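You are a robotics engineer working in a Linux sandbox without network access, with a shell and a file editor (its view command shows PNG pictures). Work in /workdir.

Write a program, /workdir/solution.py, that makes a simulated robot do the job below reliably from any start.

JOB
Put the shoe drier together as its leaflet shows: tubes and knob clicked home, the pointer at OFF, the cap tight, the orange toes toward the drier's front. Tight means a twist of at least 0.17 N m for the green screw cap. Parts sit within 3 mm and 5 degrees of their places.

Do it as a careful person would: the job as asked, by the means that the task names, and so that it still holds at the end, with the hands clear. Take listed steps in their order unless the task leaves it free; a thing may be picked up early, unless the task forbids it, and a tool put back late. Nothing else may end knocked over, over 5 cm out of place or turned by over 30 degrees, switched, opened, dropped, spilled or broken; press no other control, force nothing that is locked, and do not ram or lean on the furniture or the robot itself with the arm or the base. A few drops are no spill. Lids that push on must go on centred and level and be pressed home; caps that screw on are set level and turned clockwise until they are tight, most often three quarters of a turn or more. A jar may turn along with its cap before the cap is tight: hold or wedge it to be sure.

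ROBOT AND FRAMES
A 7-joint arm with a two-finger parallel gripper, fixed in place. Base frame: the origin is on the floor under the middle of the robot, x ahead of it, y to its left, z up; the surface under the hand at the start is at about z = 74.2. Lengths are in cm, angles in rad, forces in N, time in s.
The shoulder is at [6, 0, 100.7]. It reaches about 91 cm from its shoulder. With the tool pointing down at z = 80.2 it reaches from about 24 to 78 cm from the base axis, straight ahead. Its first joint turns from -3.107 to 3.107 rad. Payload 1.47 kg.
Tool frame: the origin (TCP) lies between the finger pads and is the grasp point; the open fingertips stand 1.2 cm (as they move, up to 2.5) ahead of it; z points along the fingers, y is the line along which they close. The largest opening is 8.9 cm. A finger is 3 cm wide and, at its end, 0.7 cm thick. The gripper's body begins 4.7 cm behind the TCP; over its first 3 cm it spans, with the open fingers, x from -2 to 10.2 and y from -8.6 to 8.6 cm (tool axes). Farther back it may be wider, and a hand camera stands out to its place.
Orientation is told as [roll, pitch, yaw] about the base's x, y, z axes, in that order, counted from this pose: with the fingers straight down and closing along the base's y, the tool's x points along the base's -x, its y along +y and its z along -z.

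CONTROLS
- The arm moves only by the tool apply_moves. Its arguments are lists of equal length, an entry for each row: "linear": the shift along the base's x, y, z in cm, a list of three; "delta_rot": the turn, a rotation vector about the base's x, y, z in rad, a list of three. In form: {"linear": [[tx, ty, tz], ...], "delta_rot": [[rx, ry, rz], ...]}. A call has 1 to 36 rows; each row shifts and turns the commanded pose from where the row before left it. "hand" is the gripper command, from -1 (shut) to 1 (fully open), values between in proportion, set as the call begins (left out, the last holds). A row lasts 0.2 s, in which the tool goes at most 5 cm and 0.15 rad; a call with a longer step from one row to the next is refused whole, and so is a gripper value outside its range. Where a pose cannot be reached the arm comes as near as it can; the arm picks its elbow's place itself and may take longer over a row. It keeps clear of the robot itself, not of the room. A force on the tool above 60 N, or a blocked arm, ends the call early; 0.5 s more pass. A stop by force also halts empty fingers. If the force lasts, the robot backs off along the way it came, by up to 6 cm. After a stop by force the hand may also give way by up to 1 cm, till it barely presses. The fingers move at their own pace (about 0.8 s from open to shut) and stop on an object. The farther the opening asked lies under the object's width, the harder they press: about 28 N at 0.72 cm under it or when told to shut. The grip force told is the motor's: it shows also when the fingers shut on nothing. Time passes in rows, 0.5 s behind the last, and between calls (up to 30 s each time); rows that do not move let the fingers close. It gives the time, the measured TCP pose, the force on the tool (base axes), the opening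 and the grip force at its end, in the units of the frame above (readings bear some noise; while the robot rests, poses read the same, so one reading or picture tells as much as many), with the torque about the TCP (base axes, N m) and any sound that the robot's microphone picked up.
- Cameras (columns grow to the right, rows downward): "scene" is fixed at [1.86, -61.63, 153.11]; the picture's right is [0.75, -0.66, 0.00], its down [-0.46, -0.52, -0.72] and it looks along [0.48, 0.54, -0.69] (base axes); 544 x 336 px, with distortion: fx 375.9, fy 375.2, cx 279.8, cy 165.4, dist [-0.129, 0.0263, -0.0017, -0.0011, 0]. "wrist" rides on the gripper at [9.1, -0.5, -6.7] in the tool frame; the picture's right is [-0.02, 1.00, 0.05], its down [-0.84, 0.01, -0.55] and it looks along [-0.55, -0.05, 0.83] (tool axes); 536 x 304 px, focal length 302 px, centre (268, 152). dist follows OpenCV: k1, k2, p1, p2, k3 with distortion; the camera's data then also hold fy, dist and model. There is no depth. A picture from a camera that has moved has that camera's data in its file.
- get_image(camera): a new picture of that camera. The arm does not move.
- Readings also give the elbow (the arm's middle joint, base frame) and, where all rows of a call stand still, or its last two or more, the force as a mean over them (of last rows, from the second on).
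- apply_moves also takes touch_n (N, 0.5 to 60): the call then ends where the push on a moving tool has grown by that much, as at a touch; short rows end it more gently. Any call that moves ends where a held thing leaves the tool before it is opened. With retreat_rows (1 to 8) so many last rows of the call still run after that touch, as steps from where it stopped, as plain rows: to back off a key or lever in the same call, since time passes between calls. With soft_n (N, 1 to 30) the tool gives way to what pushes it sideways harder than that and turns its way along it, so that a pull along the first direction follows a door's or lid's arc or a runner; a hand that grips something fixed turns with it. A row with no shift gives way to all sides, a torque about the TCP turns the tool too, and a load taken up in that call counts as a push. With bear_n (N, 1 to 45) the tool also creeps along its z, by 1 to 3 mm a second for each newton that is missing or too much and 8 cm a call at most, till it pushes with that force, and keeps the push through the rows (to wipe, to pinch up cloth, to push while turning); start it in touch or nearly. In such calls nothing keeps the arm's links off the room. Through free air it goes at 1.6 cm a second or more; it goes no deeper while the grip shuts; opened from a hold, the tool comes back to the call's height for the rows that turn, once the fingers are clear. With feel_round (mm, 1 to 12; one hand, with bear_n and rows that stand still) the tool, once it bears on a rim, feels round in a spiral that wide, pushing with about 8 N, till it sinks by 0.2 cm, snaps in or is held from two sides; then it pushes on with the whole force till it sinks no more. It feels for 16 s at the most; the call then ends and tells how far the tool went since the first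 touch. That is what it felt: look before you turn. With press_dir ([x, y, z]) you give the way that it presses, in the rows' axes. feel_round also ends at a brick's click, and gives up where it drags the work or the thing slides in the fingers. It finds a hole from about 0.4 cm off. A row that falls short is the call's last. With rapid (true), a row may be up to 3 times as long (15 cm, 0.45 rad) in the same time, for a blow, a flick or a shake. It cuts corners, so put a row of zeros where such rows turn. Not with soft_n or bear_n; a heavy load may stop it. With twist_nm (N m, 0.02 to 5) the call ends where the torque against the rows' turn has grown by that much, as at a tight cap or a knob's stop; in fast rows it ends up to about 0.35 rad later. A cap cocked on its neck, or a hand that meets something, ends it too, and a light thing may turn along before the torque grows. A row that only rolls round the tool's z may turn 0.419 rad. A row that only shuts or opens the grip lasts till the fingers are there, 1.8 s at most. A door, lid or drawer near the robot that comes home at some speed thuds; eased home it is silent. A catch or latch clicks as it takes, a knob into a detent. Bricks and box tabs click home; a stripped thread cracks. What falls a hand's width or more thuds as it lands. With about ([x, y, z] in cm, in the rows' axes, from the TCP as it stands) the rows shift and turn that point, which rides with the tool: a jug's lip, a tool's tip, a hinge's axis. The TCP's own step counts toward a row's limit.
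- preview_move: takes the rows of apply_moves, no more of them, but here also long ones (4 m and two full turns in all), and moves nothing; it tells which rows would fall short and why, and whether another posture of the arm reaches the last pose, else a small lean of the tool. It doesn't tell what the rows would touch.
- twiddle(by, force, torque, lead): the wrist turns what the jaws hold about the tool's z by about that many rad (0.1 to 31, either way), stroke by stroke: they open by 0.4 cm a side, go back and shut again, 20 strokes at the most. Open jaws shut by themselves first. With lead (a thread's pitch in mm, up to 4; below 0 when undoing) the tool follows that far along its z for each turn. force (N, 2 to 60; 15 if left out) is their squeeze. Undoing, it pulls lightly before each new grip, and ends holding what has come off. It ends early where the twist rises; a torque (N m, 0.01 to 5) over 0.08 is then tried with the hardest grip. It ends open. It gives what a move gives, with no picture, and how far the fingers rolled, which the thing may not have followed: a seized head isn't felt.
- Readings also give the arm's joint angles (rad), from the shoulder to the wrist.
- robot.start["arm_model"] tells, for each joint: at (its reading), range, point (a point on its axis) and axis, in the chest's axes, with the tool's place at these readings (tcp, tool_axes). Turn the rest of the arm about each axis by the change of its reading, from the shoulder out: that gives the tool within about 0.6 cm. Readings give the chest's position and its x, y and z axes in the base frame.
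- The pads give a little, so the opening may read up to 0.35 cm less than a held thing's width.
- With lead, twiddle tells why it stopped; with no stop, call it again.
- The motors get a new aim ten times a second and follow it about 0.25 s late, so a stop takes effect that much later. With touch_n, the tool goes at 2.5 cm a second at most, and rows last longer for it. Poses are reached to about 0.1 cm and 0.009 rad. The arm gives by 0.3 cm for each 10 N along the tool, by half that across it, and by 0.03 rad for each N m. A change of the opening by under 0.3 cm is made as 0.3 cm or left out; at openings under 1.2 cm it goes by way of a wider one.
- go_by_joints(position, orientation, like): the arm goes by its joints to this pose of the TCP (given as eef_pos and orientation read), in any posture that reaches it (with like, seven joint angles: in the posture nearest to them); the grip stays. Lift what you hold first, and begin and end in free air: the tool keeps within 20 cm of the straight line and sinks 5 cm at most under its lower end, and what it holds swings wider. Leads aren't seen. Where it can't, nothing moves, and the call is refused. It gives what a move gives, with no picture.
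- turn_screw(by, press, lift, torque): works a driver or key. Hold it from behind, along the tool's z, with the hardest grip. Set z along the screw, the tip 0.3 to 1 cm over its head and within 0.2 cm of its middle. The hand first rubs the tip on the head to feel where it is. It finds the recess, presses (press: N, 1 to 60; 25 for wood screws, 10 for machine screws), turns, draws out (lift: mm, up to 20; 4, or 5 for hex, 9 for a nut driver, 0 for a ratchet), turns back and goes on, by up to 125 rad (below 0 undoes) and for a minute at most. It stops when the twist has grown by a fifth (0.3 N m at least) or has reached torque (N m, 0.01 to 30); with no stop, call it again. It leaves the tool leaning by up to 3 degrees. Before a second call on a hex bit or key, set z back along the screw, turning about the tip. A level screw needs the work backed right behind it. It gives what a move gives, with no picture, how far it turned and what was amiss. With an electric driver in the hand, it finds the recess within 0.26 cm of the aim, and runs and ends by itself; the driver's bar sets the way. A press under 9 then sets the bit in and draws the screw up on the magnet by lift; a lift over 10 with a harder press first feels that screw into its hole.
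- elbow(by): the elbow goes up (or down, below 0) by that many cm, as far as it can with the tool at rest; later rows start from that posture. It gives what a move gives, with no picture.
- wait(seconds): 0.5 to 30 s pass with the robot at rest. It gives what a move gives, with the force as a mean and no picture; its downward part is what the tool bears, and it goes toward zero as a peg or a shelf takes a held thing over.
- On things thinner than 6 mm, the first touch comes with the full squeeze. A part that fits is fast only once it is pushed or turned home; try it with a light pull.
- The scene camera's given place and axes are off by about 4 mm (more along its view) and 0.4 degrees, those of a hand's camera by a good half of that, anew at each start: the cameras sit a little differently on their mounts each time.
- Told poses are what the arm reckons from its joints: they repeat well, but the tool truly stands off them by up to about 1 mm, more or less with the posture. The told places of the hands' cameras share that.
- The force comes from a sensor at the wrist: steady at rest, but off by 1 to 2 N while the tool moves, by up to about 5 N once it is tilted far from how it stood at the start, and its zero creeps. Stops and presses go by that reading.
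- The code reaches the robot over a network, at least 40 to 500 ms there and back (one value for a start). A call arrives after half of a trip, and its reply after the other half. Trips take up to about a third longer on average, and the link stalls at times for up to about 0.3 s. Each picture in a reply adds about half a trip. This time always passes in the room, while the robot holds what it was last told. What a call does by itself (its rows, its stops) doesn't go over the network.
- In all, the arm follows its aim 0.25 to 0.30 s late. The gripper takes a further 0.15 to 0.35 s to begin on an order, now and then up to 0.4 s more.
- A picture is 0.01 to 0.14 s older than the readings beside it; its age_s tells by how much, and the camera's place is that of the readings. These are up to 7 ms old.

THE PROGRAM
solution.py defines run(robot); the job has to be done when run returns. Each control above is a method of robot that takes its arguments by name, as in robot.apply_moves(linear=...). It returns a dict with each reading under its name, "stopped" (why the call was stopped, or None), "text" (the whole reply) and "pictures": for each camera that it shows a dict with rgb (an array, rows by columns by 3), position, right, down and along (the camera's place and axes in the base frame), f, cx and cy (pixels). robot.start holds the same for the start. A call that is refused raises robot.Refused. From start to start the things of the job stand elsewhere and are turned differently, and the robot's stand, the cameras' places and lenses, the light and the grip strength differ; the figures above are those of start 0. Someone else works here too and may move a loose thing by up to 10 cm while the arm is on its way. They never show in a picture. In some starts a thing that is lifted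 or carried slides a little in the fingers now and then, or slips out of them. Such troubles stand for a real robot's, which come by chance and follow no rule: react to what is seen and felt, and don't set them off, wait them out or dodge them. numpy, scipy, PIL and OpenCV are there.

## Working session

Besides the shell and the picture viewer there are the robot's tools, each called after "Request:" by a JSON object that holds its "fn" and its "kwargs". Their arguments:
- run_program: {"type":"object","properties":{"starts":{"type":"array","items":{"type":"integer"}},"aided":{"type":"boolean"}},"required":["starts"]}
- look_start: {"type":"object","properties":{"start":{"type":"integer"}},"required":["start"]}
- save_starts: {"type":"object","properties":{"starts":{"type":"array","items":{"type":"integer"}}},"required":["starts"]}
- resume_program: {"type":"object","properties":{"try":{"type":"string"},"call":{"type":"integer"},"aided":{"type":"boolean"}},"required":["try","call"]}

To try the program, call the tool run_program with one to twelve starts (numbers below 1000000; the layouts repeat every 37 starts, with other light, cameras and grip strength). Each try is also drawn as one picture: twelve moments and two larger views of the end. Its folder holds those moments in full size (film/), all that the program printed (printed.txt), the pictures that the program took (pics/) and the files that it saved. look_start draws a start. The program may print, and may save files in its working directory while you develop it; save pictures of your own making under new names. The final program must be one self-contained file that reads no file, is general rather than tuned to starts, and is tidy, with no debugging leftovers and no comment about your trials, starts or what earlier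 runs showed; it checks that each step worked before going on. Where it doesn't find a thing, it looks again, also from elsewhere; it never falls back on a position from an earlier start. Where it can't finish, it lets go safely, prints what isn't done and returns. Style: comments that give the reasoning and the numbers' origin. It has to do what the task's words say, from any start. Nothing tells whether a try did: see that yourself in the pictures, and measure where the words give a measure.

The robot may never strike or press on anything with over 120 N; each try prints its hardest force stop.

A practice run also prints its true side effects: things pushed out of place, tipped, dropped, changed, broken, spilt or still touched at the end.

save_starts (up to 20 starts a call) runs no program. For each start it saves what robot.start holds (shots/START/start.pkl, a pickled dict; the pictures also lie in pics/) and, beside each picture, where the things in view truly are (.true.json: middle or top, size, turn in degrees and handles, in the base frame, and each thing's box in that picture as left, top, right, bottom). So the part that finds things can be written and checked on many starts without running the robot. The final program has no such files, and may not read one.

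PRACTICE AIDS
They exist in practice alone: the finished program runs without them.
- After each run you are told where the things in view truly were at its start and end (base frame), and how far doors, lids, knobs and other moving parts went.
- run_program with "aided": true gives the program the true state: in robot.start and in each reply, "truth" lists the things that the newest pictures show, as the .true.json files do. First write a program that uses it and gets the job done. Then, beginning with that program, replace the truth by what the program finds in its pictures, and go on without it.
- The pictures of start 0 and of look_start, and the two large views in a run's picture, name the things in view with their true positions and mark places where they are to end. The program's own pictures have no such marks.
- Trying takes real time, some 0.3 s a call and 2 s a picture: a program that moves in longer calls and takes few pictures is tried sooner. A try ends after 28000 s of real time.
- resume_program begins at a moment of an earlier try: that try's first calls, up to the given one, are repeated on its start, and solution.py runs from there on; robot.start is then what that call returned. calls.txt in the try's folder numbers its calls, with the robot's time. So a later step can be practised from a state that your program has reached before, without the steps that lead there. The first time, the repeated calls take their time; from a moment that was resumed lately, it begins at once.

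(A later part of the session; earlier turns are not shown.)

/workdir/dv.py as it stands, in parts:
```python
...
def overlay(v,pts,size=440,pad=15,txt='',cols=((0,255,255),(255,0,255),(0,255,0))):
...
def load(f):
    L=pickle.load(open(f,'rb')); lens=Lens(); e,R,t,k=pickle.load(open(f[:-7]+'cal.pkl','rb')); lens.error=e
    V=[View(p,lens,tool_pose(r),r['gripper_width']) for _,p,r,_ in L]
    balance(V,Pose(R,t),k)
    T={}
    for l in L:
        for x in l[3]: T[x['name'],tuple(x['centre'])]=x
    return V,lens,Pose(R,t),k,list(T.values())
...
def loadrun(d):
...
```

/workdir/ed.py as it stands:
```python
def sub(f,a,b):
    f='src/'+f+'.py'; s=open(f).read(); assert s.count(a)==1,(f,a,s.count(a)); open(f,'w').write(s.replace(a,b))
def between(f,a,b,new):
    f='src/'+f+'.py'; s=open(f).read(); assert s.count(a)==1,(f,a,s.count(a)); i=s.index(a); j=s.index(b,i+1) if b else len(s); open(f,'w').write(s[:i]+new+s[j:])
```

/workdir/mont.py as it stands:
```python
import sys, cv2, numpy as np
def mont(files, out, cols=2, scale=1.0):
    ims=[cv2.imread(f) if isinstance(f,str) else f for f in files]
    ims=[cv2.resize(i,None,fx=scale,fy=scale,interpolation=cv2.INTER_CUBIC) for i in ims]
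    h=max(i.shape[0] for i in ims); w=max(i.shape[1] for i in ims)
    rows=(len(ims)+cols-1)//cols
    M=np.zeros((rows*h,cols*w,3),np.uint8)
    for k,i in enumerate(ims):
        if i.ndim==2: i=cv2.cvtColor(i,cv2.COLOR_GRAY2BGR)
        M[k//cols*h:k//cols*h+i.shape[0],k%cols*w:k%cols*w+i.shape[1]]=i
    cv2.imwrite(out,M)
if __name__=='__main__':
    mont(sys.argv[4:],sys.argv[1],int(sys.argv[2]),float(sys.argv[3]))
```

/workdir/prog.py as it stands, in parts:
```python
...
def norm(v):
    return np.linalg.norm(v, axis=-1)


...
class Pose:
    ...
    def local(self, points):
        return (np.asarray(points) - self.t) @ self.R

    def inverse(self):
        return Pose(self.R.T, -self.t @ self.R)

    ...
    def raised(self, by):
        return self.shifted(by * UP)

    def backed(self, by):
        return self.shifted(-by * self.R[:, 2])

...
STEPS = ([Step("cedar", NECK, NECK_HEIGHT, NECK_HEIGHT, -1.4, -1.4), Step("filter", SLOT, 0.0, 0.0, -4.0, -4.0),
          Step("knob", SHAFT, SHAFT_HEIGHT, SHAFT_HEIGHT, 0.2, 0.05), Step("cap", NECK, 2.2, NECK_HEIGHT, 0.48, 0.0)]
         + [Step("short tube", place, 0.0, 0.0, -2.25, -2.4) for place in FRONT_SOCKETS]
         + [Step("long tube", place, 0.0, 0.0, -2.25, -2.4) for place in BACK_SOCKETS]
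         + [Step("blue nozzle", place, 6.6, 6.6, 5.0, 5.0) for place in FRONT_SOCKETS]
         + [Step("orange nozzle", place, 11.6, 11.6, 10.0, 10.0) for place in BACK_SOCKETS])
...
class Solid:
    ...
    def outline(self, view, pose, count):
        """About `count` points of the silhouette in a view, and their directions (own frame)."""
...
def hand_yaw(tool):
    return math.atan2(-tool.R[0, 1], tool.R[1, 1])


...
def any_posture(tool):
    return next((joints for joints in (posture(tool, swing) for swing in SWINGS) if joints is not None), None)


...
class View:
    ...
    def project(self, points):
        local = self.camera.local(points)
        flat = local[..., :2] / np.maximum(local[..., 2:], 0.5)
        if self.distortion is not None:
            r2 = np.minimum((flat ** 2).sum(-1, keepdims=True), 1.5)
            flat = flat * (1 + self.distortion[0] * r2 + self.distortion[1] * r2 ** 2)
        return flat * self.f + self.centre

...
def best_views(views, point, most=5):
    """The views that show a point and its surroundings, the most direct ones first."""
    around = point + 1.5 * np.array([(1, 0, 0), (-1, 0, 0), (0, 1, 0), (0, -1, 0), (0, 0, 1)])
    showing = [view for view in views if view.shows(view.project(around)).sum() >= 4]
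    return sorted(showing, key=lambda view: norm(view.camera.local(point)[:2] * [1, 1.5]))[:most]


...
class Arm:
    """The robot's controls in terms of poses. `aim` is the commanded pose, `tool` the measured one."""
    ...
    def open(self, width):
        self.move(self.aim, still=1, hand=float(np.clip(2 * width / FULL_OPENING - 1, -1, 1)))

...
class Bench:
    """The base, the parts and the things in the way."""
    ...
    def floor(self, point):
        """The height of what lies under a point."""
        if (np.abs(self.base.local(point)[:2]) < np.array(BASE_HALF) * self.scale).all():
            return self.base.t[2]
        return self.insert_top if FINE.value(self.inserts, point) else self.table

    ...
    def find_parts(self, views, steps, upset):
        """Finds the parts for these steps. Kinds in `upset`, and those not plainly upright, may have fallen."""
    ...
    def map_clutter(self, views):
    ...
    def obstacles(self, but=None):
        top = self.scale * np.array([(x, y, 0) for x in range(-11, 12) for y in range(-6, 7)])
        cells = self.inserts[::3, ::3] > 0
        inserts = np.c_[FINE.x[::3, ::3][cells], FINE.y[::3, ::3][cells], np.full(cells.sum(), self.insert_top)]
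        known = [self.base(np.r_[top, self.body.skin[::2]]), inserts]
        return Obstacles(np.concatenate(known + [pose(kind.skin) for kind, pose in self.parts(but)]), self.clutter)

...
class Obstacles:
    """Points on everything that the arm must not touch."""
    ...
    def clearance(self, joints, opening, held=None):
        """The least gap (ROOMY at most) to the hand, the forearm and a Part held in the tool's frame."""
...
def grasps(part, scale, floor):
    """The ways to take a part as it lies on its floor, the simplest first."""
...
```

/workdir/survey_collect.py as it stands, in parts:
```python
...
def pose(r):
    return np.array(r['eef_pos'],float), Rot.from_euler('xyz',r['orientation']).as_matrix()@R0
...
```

Request:
{"fn": "run_program", "kwargs": {"starts": [0,1,3,4,5,6,7,8,9,10], "aided": true}}

```text
start 0: the program ran to its end; ended at 752 s after 469 calls; force stops 0; side effects: none; picture: runs/011_start0/film.png
truly, at the start (base frame, cm): shoe drier base middle [54.1, -11.5, 77.6], turned -120.0 degrees; orange shoe nozzle middle [67.6, 23.7, 78.2], turned -74.0 degrees; blue glove nozzle middle [36.2, -1.4, 78.0], turned 69.0 degrees; orange shoe nozzle middle [34.7, -8.2, 78.2], turned 165.0 degrees; blue glove nozzle middle [40.7, -38.6, 78.7], turned 68.0 degrees; air filter middle [36.3, -26.8, 77.8], turned 67.0 degrees; cedar scent block middle [46.6, 38.2, 75.9], turned -48.0 degrees; long air tube middle [55.5, 24.6, 81.5], turned 103.0 degrees; short air tube middle [51.7, -32.9, 79.2], turned 70.0 degrees; long air tube middle [57.7, 15.5, 81.5], turned 101.0 degrees; short air tube middle [48.2, -41.6, 79.2], turned 68.0 degrees; green screw cap middle [40.4, 13.7, 77.4], turned 37.0 degrees; black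 timer knob middle [32.5, -33.0, 76.9], turned -30.0 degrees; packing insert middle [48.2, 18.1, 75.2], turned -77.0 degrees; air freshener can middle [53.1, 52.8, 85.0], turned -42.0 degrees
truly, at the end (base frame, cm): shoe drier base middle [54.1, -11.5, 77.6], turned -120.0 degrees; orange shoe nozzle middle [53.7, -17.3, 93.1], turned -120.0 degrees; blue glove nozzle middle [47.4, -17.5, 88.2], turned -120.0 degrees; orange shoe nozzle middle [59.0, -8.3, 93.1], turned -120.0 degrees; blue glove nozzle middle [56.0, -2.7, 88.2], turned -120.0 degrees; air filter middle [57.3, -13.3, 79.0], turned 60.0 degrees; long air tube middle [54.7, -17.9, 84.1], turned 60.0 degrees; short air tube middle [47.4, -17.5, 81.8], turned 60.0 degrees; long air tube middle [60.0, -8.8, 84.1], turned -120.0 degrees; short air tube middle [56.0, -2.7, 81.8], turned -120.0 degrees; green screw cap middle [52.9, -7.6, 81.2], turned -101.0 degrees; black timer knob middle [50.2, -12.3, 80.7], turned -120.0 degrees
truly, parts that move: card box lid flap turns from 90 (shut) to 0 (open) degrees: 0 at the start, 0 to 0 on the way, 0 at the end; card box left lid wing turns from 90 (shut) to 0 (open) degrees: 0 at the start, 0 to 0 on the way, 0 at the end; card box left back ear turns from 90 (shut) to 0 (open) degrees: 0 at the start, 0 to 0 on the way, 0 at the end
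orange nozzle: it is no longer where it was seen
The shoe drier is put together.

start 1: the program ran to its end; ended at 1030 s after 586 calls; force stops 0; side effects: none; picture: runs/011_start1/film.png
truly, at the start (base frame, cm): shoe drier base middle [60.6, 12.7, 77.1], turned -95.0 degrees; orange shoe nozzle middle [49.1, 47.9, 78.7], turned -81.0 degrees; blue glove nozzle middle [46.2, 10.2, 77.5], turned 118.0 degrees; orange shoe nozzle middle [55.8, -7.9, 78.7], turned -95.0 degrees; blue glove nozzle middle [38.6, 7.2, 77.5], turned 69.0 degrees; air filter middle [47.6, -7.3, 77.4], turned 85.0 degrees; cedar scent block middle [49.4, 57.4, 75.2], turned 156.0 degrees; long air tube middle [61.3, 39.1, 81.6], turned 99.0 degrees; short air tube middle [66.3, -8.8, 78.9], turned -96.0 degrees; long air tube middle [65.5, -19.4, 81.6], turned 85.0 degrees; short air tube middle [59.6, 49.6, 78.9], turned -80.0 degrees; green screw cap middle [43.6, 37.2, 76.9], turned -1.0 degrees; black timer knob middle [48.1, -15.6, 76.4], turned -96.0 degrees; packing insert middle [56.2, -13.3, 74.4], turned -95.0 degrees
truly, at the end (base frame, cm): shoe drier base middle [60.5, 12.7, 77.1], turned -95.0 degrees; orange shoe nozzle middle [64.0, 18.4, 94.8], turned -96.0 degrees; blue glove nozzle middle [58.2, 22.7, 89.3], turned -95.0 degrees; orange shoe nozzle middle [63.0, 6.5, 94.8], turned -95.0 degrees; blue glove nozzle middle [56.5, 3.3, 89.3], turned -95.0 degrees; air filter middle [64.7, 12.3, 78.7], turned -95.0 degrees; long air tube middle [65.3, 18.3, 84.6], turned 85.0 degrees; short air tube middle [58.2, 22.7, 81.9], turned -95.0 degrees; long air tube middle [64.2, 6.4, 84.6], turned 85.0 degrees; short air tube middle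 [56.5, 3.3, 81.9], turned -95.0 degrees; green screw cap middle [57.4, 16.1, 81.2], turned 152.0 degrees; black timer knob middle [56.9, 9.9, 80.7], turned -95.0 degrees
truly, parts that move: card box left lid wing turns from 90 (shut) to 0 (open) degrees: 0 at the start, 0 to 0 on the way, 0 at the end; card box left back ear turns from 90 (shut) to 0 (open) degrees: 0 at the start, 0 to 0 on the way, 0 at the end; card box lid turns from 90 (shut) to 0 (open) degrees: 0 at the start, 0 to 0 on the way, 0 at the end; card box lid flap turns from 90 (shut) to 0 (open) degrees: 0 at the start, 0 to 0 on the way, 0 at the end
cedar: it is no longer where it was seen
The shoe drier is put together.

start 3: the program ran to its end; ended at 721 s after 436 calls; force stops 0; side effects: none; picture: runs/011_start3/film.png
truly, at the start (base frame, cm): shoe drier base middle [48.7, -0.8, 76.9], turned -104.0 degrees; orange shoe nozzle middle [50.6, 47.4, 77.6], turned -146.0 degrees; blue glove nozzle middle [49.8, 22.8, 78.2], turned 90.0 degrees; orange shoe nozzle middle [33.6, -1.1, 77.6], turned 162.0 degrees; blue glove nozzle middle [42.3, -34.5, 78.2], turned 67.0 degrees; air filter middle [37.6, -20.9, 77.2], turned 67.0 degrees; cedar scent block middle [30.4, 25.6, 75.0], turned 91.0 degrees; long air tube middle [59.1, 33.4, 81.4], turned 90.0 degrees; short air tube middle [50.8, -38.1, 78.7], turned -113.0 degrees; long air tube middle [59.1, 22.7, 81.4], turned -91.0 degrees; short air tube middle [55.0, -28.3, 78.7], turned 67.0 degrees; green screw cap middle [37.8, 21.8, 76.7], turned -105.0 degrees; black timer knob middle [34.3, -29.6, 76.2], turned -161.0 degrees; packing insert middle [43.9, -29.4, 74.1], turned -113.0 degrees
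truly, at the end (base frame, cm): shoe drier base middle [48.7, -0.8, 76.9], turned -104.0 degrees; orange shoe nozzle middle [53.1, 4.3, 94.7], turned -104.0 degrees; blue glove nozzle middle [43.2, -9.5, 89.1], turned -104.0 degrees; orange shoe nozzle middle [50.1, -7.3, 94.7], turned -104.0 degrees; blue glove nozzle middle [48.0, 9.5, 89.1], turned -104.0 degrees; air filter middle [52.9, -1.8, 78.5], turned 76.0 degrees; long air tube middle [51.4, -7.6, 84.4], turned 76.0 degrees; short air tube middle [48.1, 9.5, 81.7], turned 76.0 degrees; long air tube middle [54.3, 4.0, 84.4], turned -104.0 degrees; short air tube middle [43.2, -9.5, 81.7], turned 76.0 degrees; green screw cap middle [46.2, 3.1, 81.0], turned -45.0 degrees; black timer knob middle [44.7, -2.9, 80.5], turned -104.0 degrees
truly, parts that move: card box left lid wing turns from 90 (shut) to 0 (open) degrees: 0 at the start, 0 to 0 on the way, 0 at the end; card box lid flap turns from 90 (shut) to 0 (open) degrees: 0 at the start, 0 to 0 on the way, 0 at the end; card box lid turns from 90 (shut) to 0 (open) degrees: 0 at the start, 0 to 0 on the way, 0 at the end
The shoe drier is put together.

start 4: the program ran to its end; ended at 1252 s after 783 calls; force stops 0; side effects: none; picture: runs/011_start4/film.png
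truly, at the start (base frame, cm): shoe drier base middle [58.3, 0.2, 76.9], turned 83.0 degrees; orange shoe nozzle middle [53.9, 44.6, 77.6], turned -83.0 degrees; blue glove nozzle middle [36.3, 5.1, 77.3], turned -140.0 degrees; orange shoe nozzle middle [74.2, -27.9, 77.6], turned 94.0 degrees; blue glove nozzle middle [32.0, -26.5, 77.3], turned -103.0 degrees; air filter middle [42.3, -21.7, 77.2], turned 82.0 degrees; cedar scent block middle [30.2, 7.8, 75.0], turned -178.0 degrees; long air tube middle [56.4, 34.4, 81.4], turned 101.0 degrees; short air tube middle [58.5, 23.8, 78.7], turned 101.0 degrees; long air tube middle [59.7, -35.0, 81.4], turned 82.0 degrees; short air tube middle [61.2, -24.3, 78.7], turned 82.0 degrees; green screw cap middle [38.9, 21.2, 76.7], turned -137.0 degrees; black timer knob middle [39.8, -31.4, 76.2], turned 170.0 degrees; packing insert middle [47.8, 27.2, 74.1], turned -79.0 degrees
truly, at the end (base frame, cm): shoe drier base middle [58.3, 0.2, 76.9], turned 83.0 degrees; orange shoe nozzle middle [53.9, 44.6, 77.6], turned -83.0 degrees; blue glove nozzle middle [47.0, 8.8, 74.2], turned 9.0 degrees; orange shoe nozzle middle [74.2, -27.9, 77.6], turned 94.0 degrees; blue glove nozzle middle [60.3, -10.1, 89.2], turned 83.0 degrees; air filter middle [54.0, 0.7, 78.5], turned 83.0 degrees; long air tube middle [53.3, -5.2, 84.5], turned 83.0 degrees; short air tube middle [60.2, -10.1, 81.8], turned 83.0 degrees; long air tube middle [54.8, 6.7, 84.5], turned 83.0 degrees; short air tube middle [62.8, 9.6, 81.8], turned 83.0 degrees; green screw cap middle [61.3, -3.4, 81.0], turned 65.0 degrees; black timer knob middle [62.1, 2.8, 80.5], turned 82.0 degrees; packing insert middle [47.8, 27.2, 74.1], turned -79.0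 degrees
truly, parts that move: card box lid flap turns from 90 (shut) to 0 (open) degrees: 0 at the start, 0 to 0 on the way, 0 at the end; card box left lid wing turns from 90 (shut) to 0 (open) degrees: 0 at the start, 0 to 0 on the way, 0 at the end; card box left back ear turns from 90 (shut) to 0 (open) degrees: 0 at the start, 0 to 0 on the way, 0 at the end
cedar: there is no way to take it
cedar: there is no way to take it
blue nozzle: the part slipped out of the fingers
blue nozzle: there is no way to take it
blue nozzle: there is no way to take it
blue nozzle: there is no way to take it
blue nozzle: there is no way to take it
blue nozzle: there is no way to take it
blue nozzle: there is no way to take it
Not done: blue nozzle, orange nozzle, orange nozzle

start 5: the program ran to its end; ended at 829 s after 469 calls; force stops 0; side effects: none; picture: runs/011_start5/film.png
truly, at the start (base frame, cm): shoe drier base middle [41.4, 45.3, 77.1], turned -36.0 degrees; orange shoe nozzle middle [5.8, 68.7, 77.7], turned 33.0 degrees; blue glove nozzle middle [34.0, 70.2, 77.5], turned -47.0 degrees; orange shoe nozzle middle [31.9, 35.1, 77.7], turned 117.0 degrees; blue glove nozzle middle [60.5, 40.8, 77.5], turned 154.0 degrees; air filter middle [43.1, 20.3, 77.3], turned 129.0 degrees; cedar scent block middle [22.4, 37.3, 75.4], turned 119.0 degrees; long air tube middle [62.1, 23.5, 81.1], turned 129.0 degrees; short air tube middle [23.4, 67.3, 78.7], turned -39.0 degrees; long air tube middle [56.1, 30.9, 81.1], turned 129.0 degrees; short air tube middle [30.7, 61.3, 78.7], turned -39.0 degrees; green screw cap middle [18.7, 48.3, 76.9], turned 0.0 degrees; black timer knob middle [48.3, 15.3, 76.4], turned -146.0 degrees; oven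 cleaner can middle [73.2, 6.8, 84.5], turned -1.0 degrees; packing insert middle [52.3, 21.7, 74.6], turned -51.0 degrees
truly, at the end (base frame, cm): shoe drier base middle [41.3, 45.3, 77.1], turned -36.0 degrees; orange shoe nozzle middle [38.5, 50.6, 92.9], turned -36.0 degrees; blue glove nozzle middle [46.7, 37.9, 87.9], turned -36.0 degrees; orange shoe nozzle middle [47.2, 44.3, 92.9], turned -35.0 degrees; blue glove nozzle middle [32.6, 48.1, 87.9], turned -36.0 degrees; air filter middle [43.5, 48.4, 78.5], turned 144.0 degrees; long air tube middle [39.2, 51.5, 83.7], turned -36.0 degrees; short air tube middle [32.6, 48.1, 81.4], turned -36.0 degrees; long air tube middle [47.8, 45.3, 83.7], turned 144.0 degrees; short air tube middle [46.7, 37.9, 81.4], turned 144.0 degrees; green screw cap middle [37.3, 44.5, 80.7], turned 157.0 degrees; black timer knob middle [41.8, 41.3, 80.2], turned -35.0 degrees; packing insert middle [21.5, 57.6, 74.6], turned -39.0 degrees
truly, parts that move: card box left lid wing turns from 90 (shut) to 0 (open) degrees: 0 at the start, 0 to 0 on the way, 0 at the end; card box left back ear turns from 90 (shut) to 0 (open) degrees: 0 at the start, 0 to 0 on the way, 0 at the end; card box lid flap turns from 90 (shut) to 0 (open) degrees: 0 at the start, 0 to 0 on the way, 0 at the end
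The shoe drier is put together.

start 6: the program ran to its end; ended at 1343 s after 685 calls; force stops 0; side effects: none; picture: runs/011_start6/film.png
truly, at the start (base frame, cm): shoe drier base middle [50.5, 43.0, 78.3], turned -67.0 degrees; orange shoe nozzle middle [14.8, 71.4, 78.9], turned -41.0 degrees; blue glove nozzle middle [31.5, 38.0, 78.7], turned -7.0 degrees; orange shoe nozzle middle [40.3, 33.5, 78.9], turned -164.0 degrees; blue glove nozzle middle [72.0, 6.4, 78.7], turned 122.0 degrees; air filter middle [31.9, 58.5, 78.5], turned -50.0 degrees; cedar scent block middle [46.5, 65.1, 76.6], turned 122.0 degrees; long air tube middle [13.0, 55.0, 82.2], turned -51.0 degrees; short air tube middle [49.5, 11.0, 79.9], turned -46.0 degrees; long air tube middle [19.0, 47.7, 82.2], turned -50.0 degrees; short air tube middle [56.3, 4.5, 79.9], turned -43.0 degrees; green screw cap middle [63.6, 21.5, 78.1], turned -107.0 degrees; black timer knob middle [27.5, 64.0, 77.6], turned -57.0 degrees; packing insert middle [22.7, 56.9, 75.8], turned 130.0 degrees
truly, at the end (base frame, cm): shoe drier base middle [50.5, 42.9, 78.3], turned -66.0 degrees; orange shoe nozzle middle [14.8, 71.4, 78.9], turned -41.0 degrees; blue glove nozzle middle [31.5, 38.0, 78.7], turned -7.0 degrees; orange shoe nozzle middle [40.3, 33.5, 78.9], turned -164.0 degrees; blue glove nozzle middle [72.0, 6.4, 78.7], turned 122.0 degrees; air filter middle [54.0, 44.4, 79.7], turned -66.0 degrees; long air tube middle [51.9, 49.3, 84.9], turned -66.0 degrees; short air tube middle [44.4, 49.8, 82.6], turned -66.0 degrees; long air tube middle [19.0, 47.7, 82.2], turned -50.0 degrees; short air tube middle [51.4, 33.8, 82.6], turned -66.0 degrees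; green screw cap middle [46.6, 44.2, 81.9], turned 28.0 degrees; black timer knob middle [48.8, 39.2, 81.4], turned -66.0 degrees
truly, parts that move: card box lid flap turns from 90 (shut) to 0 (open) degrees: 0 at the start, 0 to 0 on the way, 0 at the end; card box left lid wing turns from 90 (shut) to 0 (open) degrees: 0 at the start, 0 to 0 on the way, 0 at the end; card box left back ear turns from 90 (shut) to 0 (open) degrees: 0 at the start, 0 to 0 on the way, 0 at the end
long tube: it is not to be seen
long tube: it is not to be seen
long tube: it is not to be seen
long tube: it is not to be seen
long tube: it is not to be seen
long tube: it is not to be seen
Not done: long tube, blue nozzle, blue nozzle, orange nozzle, orange nozzle

start 7: the program ran to its end; ended at 880 s after 621 calls; force stops 0; side effects: none; picture: runs/011_start7/film.png
truly, at the start (base frame, cm): shoe drier base middle [52.5, -0.1, 77.6], turned -78.0 degrees; orange shoe nozzle middle [39.1, 16.9, 78.2], turned 112.0 degrees; blue glove nozzle middle [64.9, 11.0, 78.0], turned -71.0 degrees; orange shoe nozzle middle [71.1, -21.2, 78.2], turned 162.0 degrees; blue glove nozzle middle [32.6, 0.7, 78.0], turned -56.0 degrees; air filter middle [36.2, -21.7, 77.8], turned 101.0 degrees; cedar scent block middle [64.0, 19.6, 75.9], turned -158.0 degrees; long air tube middle [49.8, 41.2, 81.6], turned 96.0 degrees; short air tube middle [52.7, -18.5, 79.2], turned 100.0 degrees; long air tube middle [50.8, 31.7, 81.6], turned 97.0 degrees; short air tube middle [54.6, -27.8, 79.2], turned 101.0 degrees; green screw cap middle [31.8, 31.0, 77.4], turned 107.0 degrees; black timer knob middle [37.3, -30.0, 76.9], turned -80.0 degrees; packing insert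 middle [45.1, -24.9, 75.1], turned -79.0 degrees
truly, at the end (base frame, cm): shoe drier base middle [52.4, -0.1, 77.6], turned -78.0 degrees; orange shoe nozzle middle [39.1, 16.9, 78.2], turned 112.0 degrees; blue glove nozzle middle [64.9, 11.0, 78.0], turned -71.0 degrees; orange shoe nozzle middle [71.1, -21.2, 78.2], turned 162.0 degrees; blue glove nozzle middle [47.9, 7.9, 88.4], turned 101.0 degrees; air filter middle [56.1, 0.7, 79.0], turned -79.0 degrees; long air tube middle [57.2, -4.5, 84.3], turned 102.0 degrees; short air tube middle [47.9, 7.9, 81.9], turned 102.0 degrees; long air tube middle [55.1, 5.9, 84.3], turned 102.0 degrees; short air tube middle [51.4, -9.2, 81.9], turned 102.0 degrees; green screw cap middle [48.9, 2.0, 81.2], turned -120.0 degrees; black timer knob middle [50.0, -3.4, 80.8], turned -79.0 degrees; shoe drier leaflet middle [79.2, 6.5, 87.4], turned -88.0 degrees
truly, parts that move: card box lid flap turns from 90 (shut) to 0 (open) degrees: 0 at the start, 0 to 0 on the way, 0 at the end; card box lid turns from 90 (shut) to 0 (open) degrees: 0 at the start, 0 to 0 on the way, 0 at the end; card box left lid wing turns from 90 (shut) to 0 (open) degrees: 0 at the start, 0 to 0 on the way, 0 at the end; card box left back ear turns from 90 (shut) to 0 (open) degrees: 0 at the start, 0 to 0 on the way, 0 at the end; card box back wall turns from 90 (shut) to 0 (open) degrees: -0 at the start, -0 to -0 on the way, -0 at the end
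filter: the part slipped out of the fingers
blue nozzle: there is no way to take it
blue nozzle: there is no way to take it
blue nozzle: there is no way to take it
blue nozzle: there is no way to take it
blue nozzle: there is no way to take it
blue nozzle: there is no way to take it
Not done: blue nozzle, orange nozzle, orange nozzle

start 8: the program ran to its end; ended at 755 s after 442 calls; force stops 0; side effects: none; picture: runs/011_start8/film.png
truly, at the start (base frame, cm): shoe drier base middle [42.4, 47.7, 78.1], turned -25.0 degrees; orange shoe nozzle middle [7.4, 68.0, 78.8], turned 42.0 degrees; blue glove nozzle middle [24.0, 38.0, 78.6], turned -126.0 degrees; orange shoe nozzle middle [35.3, 30.9, 78.8], turned -174.0 degrees; blue glove nozzle middle [62.5, 43.9, 78.6], turned 146.0 degrees; air filter middle [47.6, 19.8, 78.4], turned 134.0 degrees; cedar scent block middle [18.3, 35.7, 76.3], turned -33.0 degrees; long air tube middle [20.1, 70.6, 82.5], turned 141.0 degrees; short air tube middle [61.0, 32.6, 79.9], turned -47.0 degrees; long air tube middle [68.3, 25.1, 82.5], turned -46.0 degrees; short air tube middle [28.2, 64.0, 79.9], turned 142.0 degrees; green screw cap middle [14.9, 48.6, 77.9], turned 149.0 degrees; black timer knob middle [55.1, 14.5, 77.4], turned -4.0 degrees; packing insert middle [57.7, 22.2, 75.4], turned -46.0 degrees
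truly, at the end (base frame, cm): shoe drier base middle [42.3, 47.7, 78.1], turned -25.0 degrees; orange shoe nozzle middle [48.9, 47.9, 95.6], turned -24.0 degrees; blue glove nozzle middle [32.3, 48.9, 90.1], turned -25.0 degrees; orange shoe nozzle middle [38.2, 52.8, 95.6], turned -24.0 degrees; blue glove nozzle middle [49.8, 40.8, 90.1], turned 155.0 degrees; air filter middle [44.1, 51.5, 79.9], turned -25.0 degrees; long air tube middle [49.4, 49.1, 85.5], turned -25.0 degrees; short air tube middle [49.8, 40.8, 82.9], turned 155.0 degrees; long air tube middle [38.8, 53.9, 85.5], turned 156.0 degrees; short air tube middle [32.3, 48.8, 82.9], turned -25.0 degrees; green screw cap middle [38.2, 45.9, 82.2], turned -11.0 degrees; black timer knob middle [43.7, 43.4, 81.6], turned -23.0 degrees; shoe drier leaflet middle [55.3, 70.5, 87.6], turned -44.0 degrees
truly, parts that move: card box left lid wing turns from 90 (shut) to 0 (open) degrees: 0 at the start, 0 to 0 on the way, 0 at the end; card box left back ear turns from 90 (shut) to 0 (open) degrees: 0 at the start, 0 to 0 on the way, 0 at the end; card box lid flap turns from 90 (shut) to 0 (open) degrees: 0 at the start, 0 to 0 on the way, 0 at the end
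The shoe drier is put together.

start 9: the program ran to its end; ended at 730 s after 448 calls; force stops 0; side effects: none; picture: runs/011_start9/film.png
truly, at the start (base frame, cm): shoe drier base middle [51.5, -4.5, 76.8], turned -103.0 degrees; orange shoe nozzle middle [71.9, 19.3, 77.5], turned 156.0 degrees; blue glove nozzle middle [52.8, 39.6, 77.3], turned 142.0 degrees; orange shoe nozzle middle [36.9, 1.3, 77.5], turned -28.0 degrees; blue glove nozzle middle [37.7, -44.6, 77.3], turned -126.0 degrees; air filter middle [33.7, -25.1, 77.1], turned 84.0 degrees; cedar scent block middle [31.8, 32.4, 75.0], turned 139.0 degrees; long air tube middle [51.0, -37.6, 81.3], turned -96.0 degrees; short air tube middle [56.7, 15.3, 78.7], turned 78.0 degrees; long air tube middle [58.8, 25.6, 81.3], turned -102.0 degrees; short air tube middle [52.2, -27.1, 78.7], turned -99.0 degrees; green screw cap middle [36.5, 21.2, 76.6], turned -143.0 degrees; black timer knob middle [32.5, -37.0, 76.1], turned -19.0 degrees; packing insert middle [48.3, 22.5, 74.1], turned -102.0 degrees; shoe drier leaflet middle [80.3, -11.1, 86.3], turned -91.0 degrees; packing insert middle [42.0, -31.3, 74.1], turned -96.0 degrees
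truly, at the end (base frame, cm): shoe drier base middle [51.6, -4.5, 76.8], turned -103.0 degrees; orange shoe nozzle middle [55.8, 0.6, 94.4], turned -104.0 degrees; blue glove nozzle middle [46.3, -13.2, 88.9], turned 77.0 degrees; orange shoe nozzle middle [53.1, -11.0, 94.4], turned -104.0 degrees; blue glove nozzle middle [50.8, 5.6, 88.9], turned 77.0 degrees; air filter middle [55.7, -5.5, 78.5], turned 77.0 degrees; long air tube middle [54.3, -11.2, 84.3], turned -104.0 degrees; short air tube middle [46.3, -13.2, 81.6], turned 77.0 degrees; long air tube middle [57.1, 0.2, 84.3], turned -103.0 degrees; short air tube middle [50.8, 5.6, 81.6], turned -103.0 degrees; green screw cap middle [49.0, -0.8, 80.9], turned -47.0 degrees; black timer knob middle [47.6, -6.7, 80.4], turned -103.0 degrees
truly, parts that move: card box lid flap turns from 90 (shut) to 0 (open) degrees: 0 at the start, 0 to 0 on the way, 0 at the end; card box left lid wing turns from 90 (shut) to 0 (open) degrees: 0 at the start, 0 to 0 on the way, 0 at the end; card box left back ear turns from 90 (shut) to 0 (open) degrees: 0 at the start, 0 to 0 on the way, 0 at the end
The shoe drier is put together.

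start 10: the program ran to its end; ended at 908 s after 537 calls; force stops 0; side effects: none; picture: runs/011_start10/film.png
truly, at the start (base frame, cm): shoe drier base middle [40.3, 46.1, 78.6], turned -71.0 degrees; orange shoe nozzle middle [32.9, 29.4, 79.3], turned -22.0 degrees; blue glove nozzle middle [7.1, 39.6, 79.1], turned -33.0 degrees; orange shoe nozzle middle [27.8, 21.7, 79.3], turned 80.0 degrees; blue glove nozzle middle [62.7, 38.9, 79.1], turned 67.0 degrees; air filter middle [6.0, 61.4, 78.9], turned 124.0 degrees; cedar scent block middle [16.6, 32.4, 76.8], turned 167.0 degrees; long air tube middle [59.8, 28.4, 83.0], turned 126.0 degrees; short air tube middle [65.9, 20.0, 80.4], turned 126.0 degrees; long air tube middle [27.1, 63.0, 83.0], turned 124.0 degrees; short air tube middle [21.3, 71.6, 80.4], turned 124.0 degrees; green screw cap middle [50.9, 7.1, 78.4], turned -71.0 degrees; black timer knob middle [13.5, 51.1, 77.9], turned -91.0 degrees; packing insert middle [16.2, 62.0, 75.9], turned -56.0 degrees
truly, at the end (base frame, cm): shoe drier base middle [40.3, 46.1, 78.6], turned -70.0 degrees; orange shoe nozzle middle [41.0, 52.5, 96.0], turned -70.0 degrees; blue glove nozzle middle [34.1, 54.0, 90.5], turned 109.0 degrees; orange shoe nozzle middle [45.0, 41.6, 96.0], turned -70.0 degrees; blue glove nozzle middle [40.6, 36.0, 90.5], turned 110.0 degrees; air filter middle [44.2, 47.5, 80.2], turned 110.0 degrees; long air tube middle [42.2, 52.9, 85.9], turned -70.0 degrees; short air tube middle [34.1, 54.0, 83.3], turned -70.0 degrees; long air tube middle [46.1, 42.0, 85.9], turned -70.0 degrees; short air tube middle [40.6, 36.0, 83.3], turned -70.0 degrees; green screw cap middle [36.1, 47.8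, 82.6], turned -156.0 degrees; black timer knob middle [38.2, 42.1, 82.1], turned -70.0 degrees; shoe drier leaflet middle [57.9, 67.1, 88.2], turned -49.0 degrees
truly, parts that move: card box lid flap turns from 90 (shut) to 0 (open) degrees: 0 at the start, 0 to 0 on the way, 0 at the end; card box left lid wing turns from 90 (shut) to 0 (open) degrees: 0 at the start, 0 to 0 on the way, 0 at the end; card box left back ear turns from 90 (shut) to 0 (open) degrees: 0 at the start, 0 to 0 on the way, 0 at the end
knob: it is no longer where it was seen
The shoe drier is put together.
```

```bash
cd /workdir && cat > st.py <<'E'
import sys,glob,re,numpy as np
np.set_printoptions(precision=2,suppress=True,linewidth=200)
num=lambda s:[float(x) for x in re.findall(r'-?\d+\.?\d*(?:e-?\d+)?',s)]
for d in sorted(glob.glob(f'runs/{sys.argv[1]}*')):
    L=[l[2:].strip() for l in open(d+'/trace.txt') if l[0]=='#']; out=[]; cur='';ns=0; ptr=[]
    def flush():
        if ns>1: out.append(f'{cur}:sinks{ns}')
    for l in L:
        v=num(l)
        if l.startswith('PLAN'):
            flush(); ns=0; cur=l[5:8]
            if 'False' in l or v[0]>4 or abs(v[2])>20: out.append(f'{cur}:{"stage" if "False" in l else "plan"} c{v[0]:.1f} l{v[2]:.0f}')
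        elif l.startswith('sink'): ns+=1
        elif l.startswith('base') and v[0]<0.72: out.append(f'{cur}:base{v[0]:.2f}')
        elif l.startswith('refit') and (v[0]<0.62 or np.hypot(v[1],v[2])>0.3): out.append(f'{cur}:refit{v[0]:.2f}/{np.hypot(v[1],v[2]):.1f}')
        elif l.startswith('touch') and abs(v[0])>0.3: out.append(f'{cur}:slid{v[0]:.1f}')
        elif l.startswith('held') and (max(v[:2])<0.7 or abs(v[2])>.25 or abs(v[4])>.05): out.append(f'{cur}:held{max(v[:2]):.2f},{v[2]:.2f},{v[4]:.2f}')
        elif l.startswith('in seat') and v[0]<0.65: out.append(f'{cur}:seat{v[0]:.2f}')
        elif l.startswith('grip') and abs(v[0])>0.45: out.append(f'{cur}:grip{v[0]:.2f}')
        elif l.startswith('pressed') and (v[2]>40 or 'snap' not in l): out.append(f'{cur}:press{v[2]:.0f}')
        elif l.startswith('twists'): out.append(f'tw{len(v)}:{np.array(v[-3:])}')
        elif l.startswith('pointer'): out.append('p%.1f'%(v or [99])[0])
        elif l.startswith('top') and cur=='cap': out.append('top%.2f'%v[0])
        elif l.startswith('TROUBLE'): out.append('T!')
        elif l.startswith('REFUSED'): out.append('REF')
        elif l.startswith('cpu'): out.append('cpu%.0f'%v[0])
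    flush(); print(d[9:],' '.join(out))
E
python3 st.py 011; grep '^# stock' runs/011_start6/trace.txt | head -2 | cut -c1-700; grep -A3 '^# TROUBLE' runs/011_start7/trace.txt | head -3 | cut -c1-200; grep '^# inspect' runs/011_start{4,7}/trace.txt | head -3
```

```text
start0 ced:held0.99,-0.03,-0.06 fil:sinks2 p-0.3 tw12:[0.15 0.15 0.34] top-0.01 ora:refit0.07/0.1 T! ora:seat0.00 REF cpu62
start1 ced:refit0.04/0.6 T! ced:stage c2.3 l15 fil:held0.91,0.38,0.07 fil:held0.88,-0.58,-0.08 fil:sinks25 p-0.5 tw14:[0.07 0.29 1.03] top0.05 blu:grip0.48 blu:grip0.48 ora:held1.00,-0.11,-0.06 cpu45
start10 fil:held0.68,0.41,0.09 fil:held0.74,-0.67,-0.07 fil:sinks10 kno:refit0.01/0.1 T! kno:seat0.14 p3.7 p-3.5 p-0.0 cap:stage c2.1 l-15 cap:slid-0.5 tw14:[0.18 0.18 0.71] top-0.01 lon:slid0.5 blu:slid0.3 ora:held0.98,-0.08,-0.07 cpu56
start3 p-1.6 p-1.8 p1.2 tw11:[0.19 0.28 0.9 ] top0.03 blu:grip0.50 blu:grip0.55 blu:sinks3 ora:refit0.56/0.0 cpu61
start4 T! :seat0.62 T! :seat0.62 fil:sinks3 p-0.2 tw12:[0.27 0.29 0.31] top-0.08 sho:sinks2 lon:sinks2 T! blu:seat0.01 T! blu:seat0.01 T! blu:seat0.01 T! blu:seat0.01 T! blu:seat0.01 T! blu:seat0.01 T! cpu184
start5 ced:held0.99,-0.10,-0.05 fil:held0.65,-0.15,-0.03 fil:seat0.64 fil:sinks4 p-1.8 p1.3 tw14:[0.2  0.29 0.87] top0.07 blu:sinks2 blu:plan c2.2 l30 blu:grip0.73 blu:sinks3 cpu40 ora:sinks2
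start6 ced:stage c2.5 l-15 fil:sinks3 p10.7 p-0.2 cap:refit0.59/0.1 tw13:[0.21 0.23 0.68] top0.04 T! lon:seat0.38 T! lon:seat0.36 T! lon:seat0.37 T! lon:seat0.38 T! lon:seat0.38 T! cpu728
start7 ced:stage c3.1 l-22 T! fil:sinks2 p-0.8 tw12:[0.15 0.17 0.38] top0.08 cap:sinks2 sho:sinks6 blu:grip0.52 T! blu:seat0.00 T! blu:seat0.00 T! blu:seat0.00 T! blu:seat0.00 T! blu:seat0.00 T! cpu87
start8 fil:sinks2 p2.6 p-2.3 p2.3 tw14:[0.21 0.21 0.54] top0.02 sho:sinks3 blu:grip0.56 cpu30 ora:sinks2
start9 fil:held0.64,0.07,0.02 fil:sinks3 p0.3 tw14:[0.23 0.25 0.6 ] top-0.07 lon:sinks3 blu:grip0.47 ora:sinks4 ora:held0.95,-0.10,-0.06 cpu24 ora:sinks2
# stock [('cedar', [46.6, 65.1, 74.9], 0.0), ('blue nozzle', [31.6, 37.9, 74.9], 0.0), ('orange nozzle', [15.7, 72.3, 74.9], 0.0), ('long tube', [13.0, 55.0, 75.7], 0.0), ('knob', [27.5, 64.0, 76.8], 0.0), ('cap', [63.7, 21.4, 76.8], 0.0), ('blue nozzle', [72.1, 6.4, 74.9], 0.0), ('filter', [31.9, 58.4, 75.6], 0.0), ('short tube', [56.3, 4.5, 75.7], 0.0), ('short tube', [49.5, 11.0, 75.7], 0.0), ('orange nozzle', [40.7, 32.3, 74.9], 0.0)]
# stock [('orange nozzle', [15.6, 72.2, 75.0], 0.0), ('blue nozzle', [31.5, 37.9, 74.9], 0.0), ('blue nozzle', [72.0, 6.4, 74.9], 0.0), ('orange nozzle', [40.7, 32.3, 74.9], 0.0)]
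# TROUBLE the part slipped out of the fingers
  90 apply {'hand': -1.0} t=122.5 p=[43.52, -16.02, 92.07] o=[0.002, -0.004, 2.374] F=[-0.5, 0.0, -0.1] mF=[-0.51, -0.01, 0.13] T=[-0.01, -0.07, -0.01] w=0.0 j7=0.412 ez=130.39  
  91 apply {'hand': -0.550561797752809} t=124.1 p=[43.52, -16.02, 92.07] o=[0.002, -0.004, 2.374] F=[-0.4, -0.1, 0.1] mF=[-0.49, -0.03, -0.02] T=[0.01, -0.06, 0.0] w=1.99 j7=0.412 ez=130.39  
runs/011_start4/trace.txt:# inspect 0.841 4 [30.213  7.783 73.178] [-0. -0.  1.] [30.16   7.826 76.971] [ 0.014 -0.031 -0.999]
runs/011_start4/trace.txt:# inspect 0.842 4 [47.761  4.683 75.053] [-0.145  0.974 -0.175] [47.781  4.848 75.083] [-0.156  0.965 -0.211]
runs/011_start4/trace.txt:# inspect 0.845 4 [47.747  4.661 75.012] [-0.144  0.974 -0.175] [47.765  4.786 74.832] [-0.152  0.974 -0.17 ]
```

```bash
cd /workdir && cat > t16.py <<'E'
from dv import *
def crop(d,pt,sel,n=3,half=70):
    R=loadrun(d); V=[r.v for r in R[sel] if r.v.tool is not None]; ims=[]
    for v in best_views(V,np.array(pt))[:n]:
        c=v.project(np.array(pt,float)); im=cv2.getRectSubPix(v.raw[...,::-1].copy(),(2*half,2*half),tuple(c)); ims.append(cv2.resize(im,(320,320),interpolation=cv2.INTER_CUBIC))
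    return ims
if __name__=='__main__':
    ims=crop('011_start6',(19,47.7,82),slice(2,22),4,90)+crop('011_start7',(64.9,11,78),slice(-22,None),2,130)+crop('011_start4',(47,8.8,74),slice(-26,None),2,130)
    for d in ('011_start1','011_start10'):
        R=[r for r in loadrun(d) if r.held and r.held.kind.name=='filter']
        for a,b in ((1,2),(4,5)):
            r=R[a]; K=r.held.kind; P=[r.v.tool@x.held.pose for x in (r,R[b])]
            ims.append(overlay(r.v,[p(K.outline(r.v,p,150)[0]) for p in P],320))
    mont(ims,'v/a.png',4)
E
python3 t16.py
```

```text
(no output)
```

View /workdir/v/a.png

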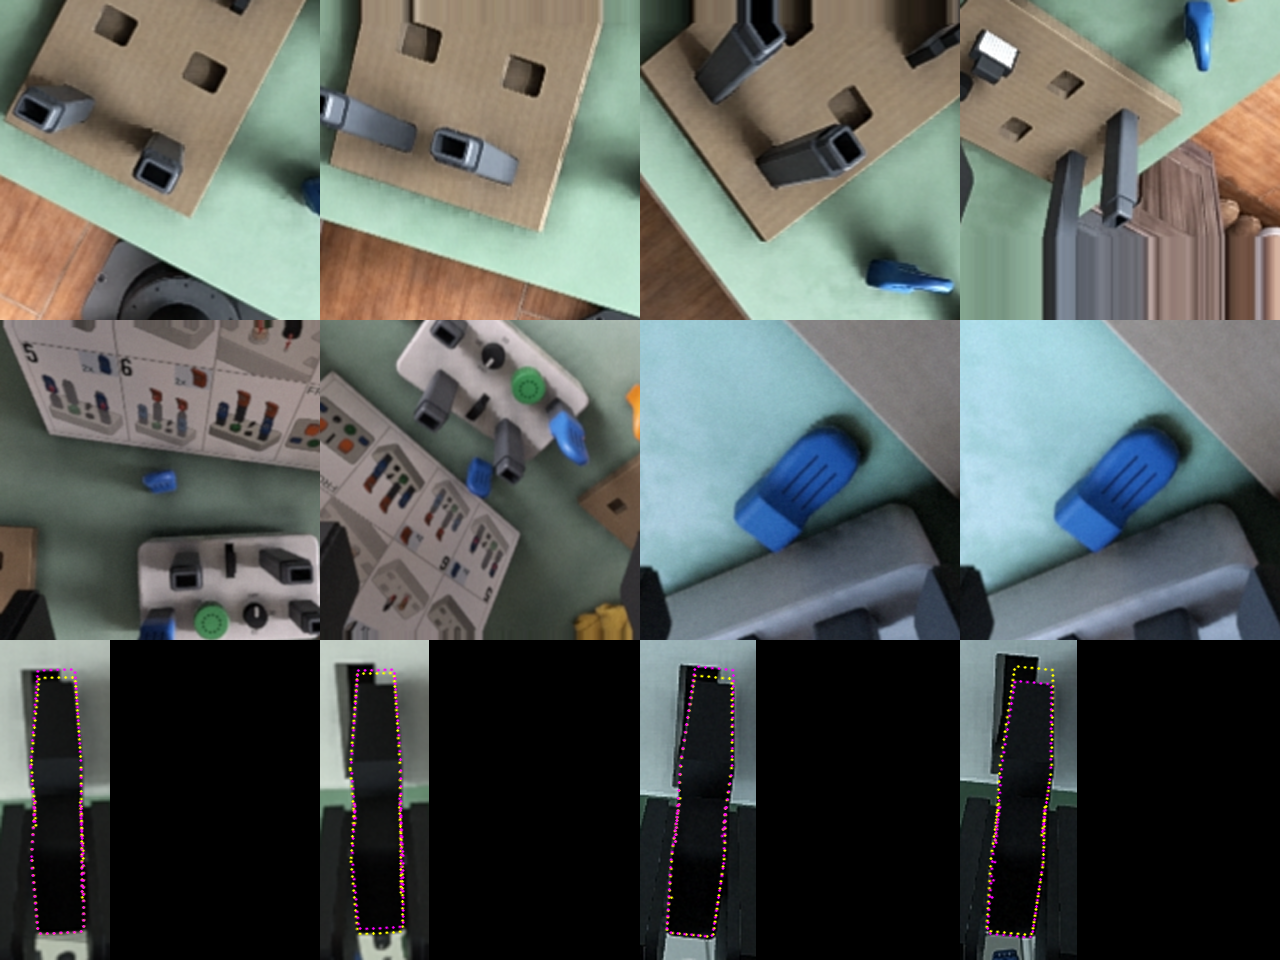

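```bash
cd /workdir && cat >> dv.py <<'E'
def rebuild(d,sel,upset=(),R=None):
    R=R or loadrun(d); rs=R[sel]; r=rs[-1]; r=r if r.base else [x for x in R if x.base][0]; b=Bench(r.base,r.k)
    for s in STEPS:
        if any(k.name==s.name and norm(r.base.local(p.t)[:2]-np.array(s.place)*r.k)<0.5 for k,p in r.parts): b.fitted[s]=s.home
    V=[x.v for x in rs if x.v.tool is not None]
    b.find_parts(V,[s for s in STEPS if s not in b.fitted],set(upset)); b.map_clutter(V)
    a=Arm.__new__(Arm); a.eye=R[0].v; a.mount=a.eye.tool.inverse()@a.eye.told; a.joints=np.array(rs[-1].reading['joint angles'])
    return b,a,V
def planview(b,z=5,lo=(-10,-60),hi=(100,90)):
    im=np.zeros((int((hi[1]-lo[1])*z),int((hi[0]-lo[0])*z),3),np.uint8); o=b.obstacles()
    for p,be in sorted(zip(o.points.tolist(),o.berth),key=lambda t:t[0][2]):
        h=int(60+(p[2]-b.table)*6.5); cv2.circle(im,(int((p[0]-lo[0])*z),int((p[1]-lo[1])*z)),3 if be else 1,(0,h//2,h) if be else (h,h,0),-1)
    return im
E
cat > t17.py <<'E'
from dv import *
ims=[]
for d,up in (('011_start7',()),('011_start4',('blue nozzle',))):
    R=loadrun(d); hi=[r.i for r in R if r.v.tool is not None and r.v.camera.t[2]>119]; 
    b,a,V=rebuild(d,slice(hi[-19],hi[-1]+1),up,R); pickle.dump((b,a),open(f'v/{d}.pkl','wb'))
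    part=[p for p in b.loose if p.kind.name=='blue nozzle'][0]; O=b.obstacles(but=part); res=[]
    for g in grasps(part,b.scale,b.floor(part.pose.t)):
        tool=part.pose@g.hold; q=[any_posture(p) for p in (tool.backed(g.back+1),tool,tool.raised(g.lift))]
        if any(x is None for x in q): continue
        K=Obstacles(O.points[O.berth==0],np.zeros((0,3))); C=Obstacles(np.zeros((0,3)),O.points[O.berth>0])
        res.append((round(min(O.clearance(x,g.opening) for x in q),2),round(min(K.clearance(x,g.opening) for x in q),2),round(min(C.clearance(x,g.opening) for x in q),2),round(g.cost,1),round(np.degrees(g.lean)),round(g.width,1),round(np.degrees(hand_yaw(tool)))))
    print(d,len(res)); print(np.array(sorted(res)[::-1][:6]))
    ims.append(planview(b,5,(20,-50),(105,60)))
mont(ims,'v/a.png',2)
E
python3 t17.py
```

```text
011_start7 256
[[ -1.16  -1.16  -0.4    5.1  -22.     4.    18.  ]
 [ -1.22  -1.22   0.09   6.6  -22.     4.    18.  ]
 [ -1.24  -1.24  -0.41   6.   -15.     4.    18.  ]
 [ -1.46   2.    -1.46   7.2   60.     1.5  108.  ]
 [ -1.49  -1.49  -0.82   4.5  -15.     4.    18.  ]
 [ -1.56  -1.56  -0.83   5.6  -30.     4.    18.  ]]
011_start4 29
[[  0.4    0.4    2.     6.   -45.     4.5   99.  ]
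 [  0.05   0.05   2.     6.1  -38.     4.5   99.  ]
 [ -0.01  -0.01   2.     5.8  -53.     4.5   99.  ]
 [ -0.12  -0.12   2.     5.7  -60.     4.5   99.  ]
 [ -0.35  -0.35   2.     5.6  -68.     4.5   99.  ]
 [ -0.38  -0.38   2.     5.2  112.     4.5  -81.  ]]
```

View /workdir/v/a.png

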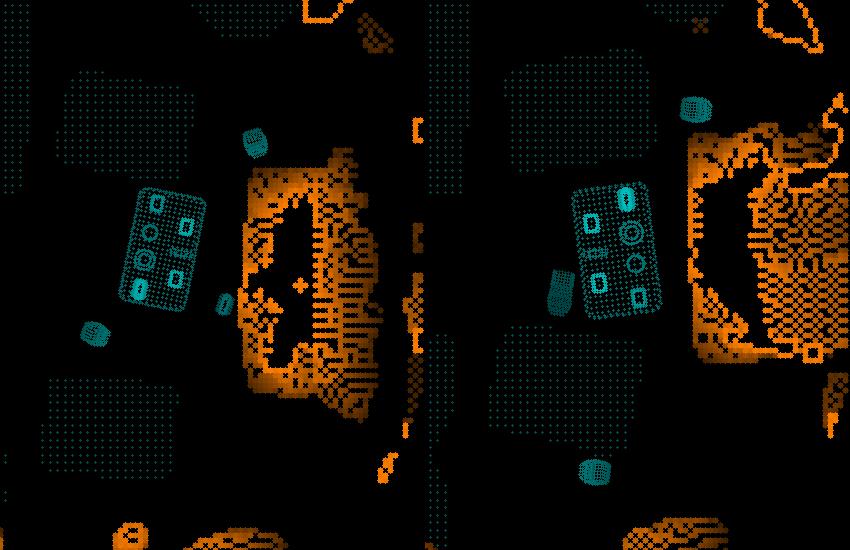

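```bash
cd /workdir
grep -h '^# twists' runs/011_start{0,1,4,8}/trace.txt; python3 - <<'E'
import json,glob
S={}
for n in range(37):
    for f in glob.glob(f'/workdir/shots/{n}/pics/*.true.json'):
        T=json.load(open(f)); T=T if isinstance(T,list) else T.get('things',T)
        for t in T:
            if 'leaflet' in t['name']: S[n]=t
print(S[7]); print(sorted(set(tuple(t.get('size',())) for t in S.values())))
E
grep '^# stock' runs/011_start7/trace.txt | sed -n 2p | grep -o "('filter[^)]*)"
```

```text
# twists [0.12 0.11 0.1  0.12 0.13 0.13 0.12 0.15 0.12 0.15 0.15 0.34]
# twists [0.11 0.13 0.14 0.12 0.13 0.15 0.2  0.19 0.2  0.19 0.19 0.07 0.29 1.03]
# twists [0.13 0.15 0.17 0.18 0.2  0.19 0.23 0.24 0.27 0.27 0.29 0.31]
# twists [0.11 0.12 0.14 0.15 0.16 0.17 0.19 0.19 0.2  0.2  0.2  0.21 0.21 0.54]
('filter', [42.6, -16.8, 76.0], 0.0)Traceback (most recent call last):
  File "<stdin>", line 8, in <module>
KeyError: 7
```

```bash
cd /workdir && python3 - <<'E'
from dv import *
R=loadrun('011_start7')
mont([R[i].v.raw[...,::-1] for i in (1,4,5,10,14,19)],'v/a.png',3,0.9)
E
```

```text
(no output)
```

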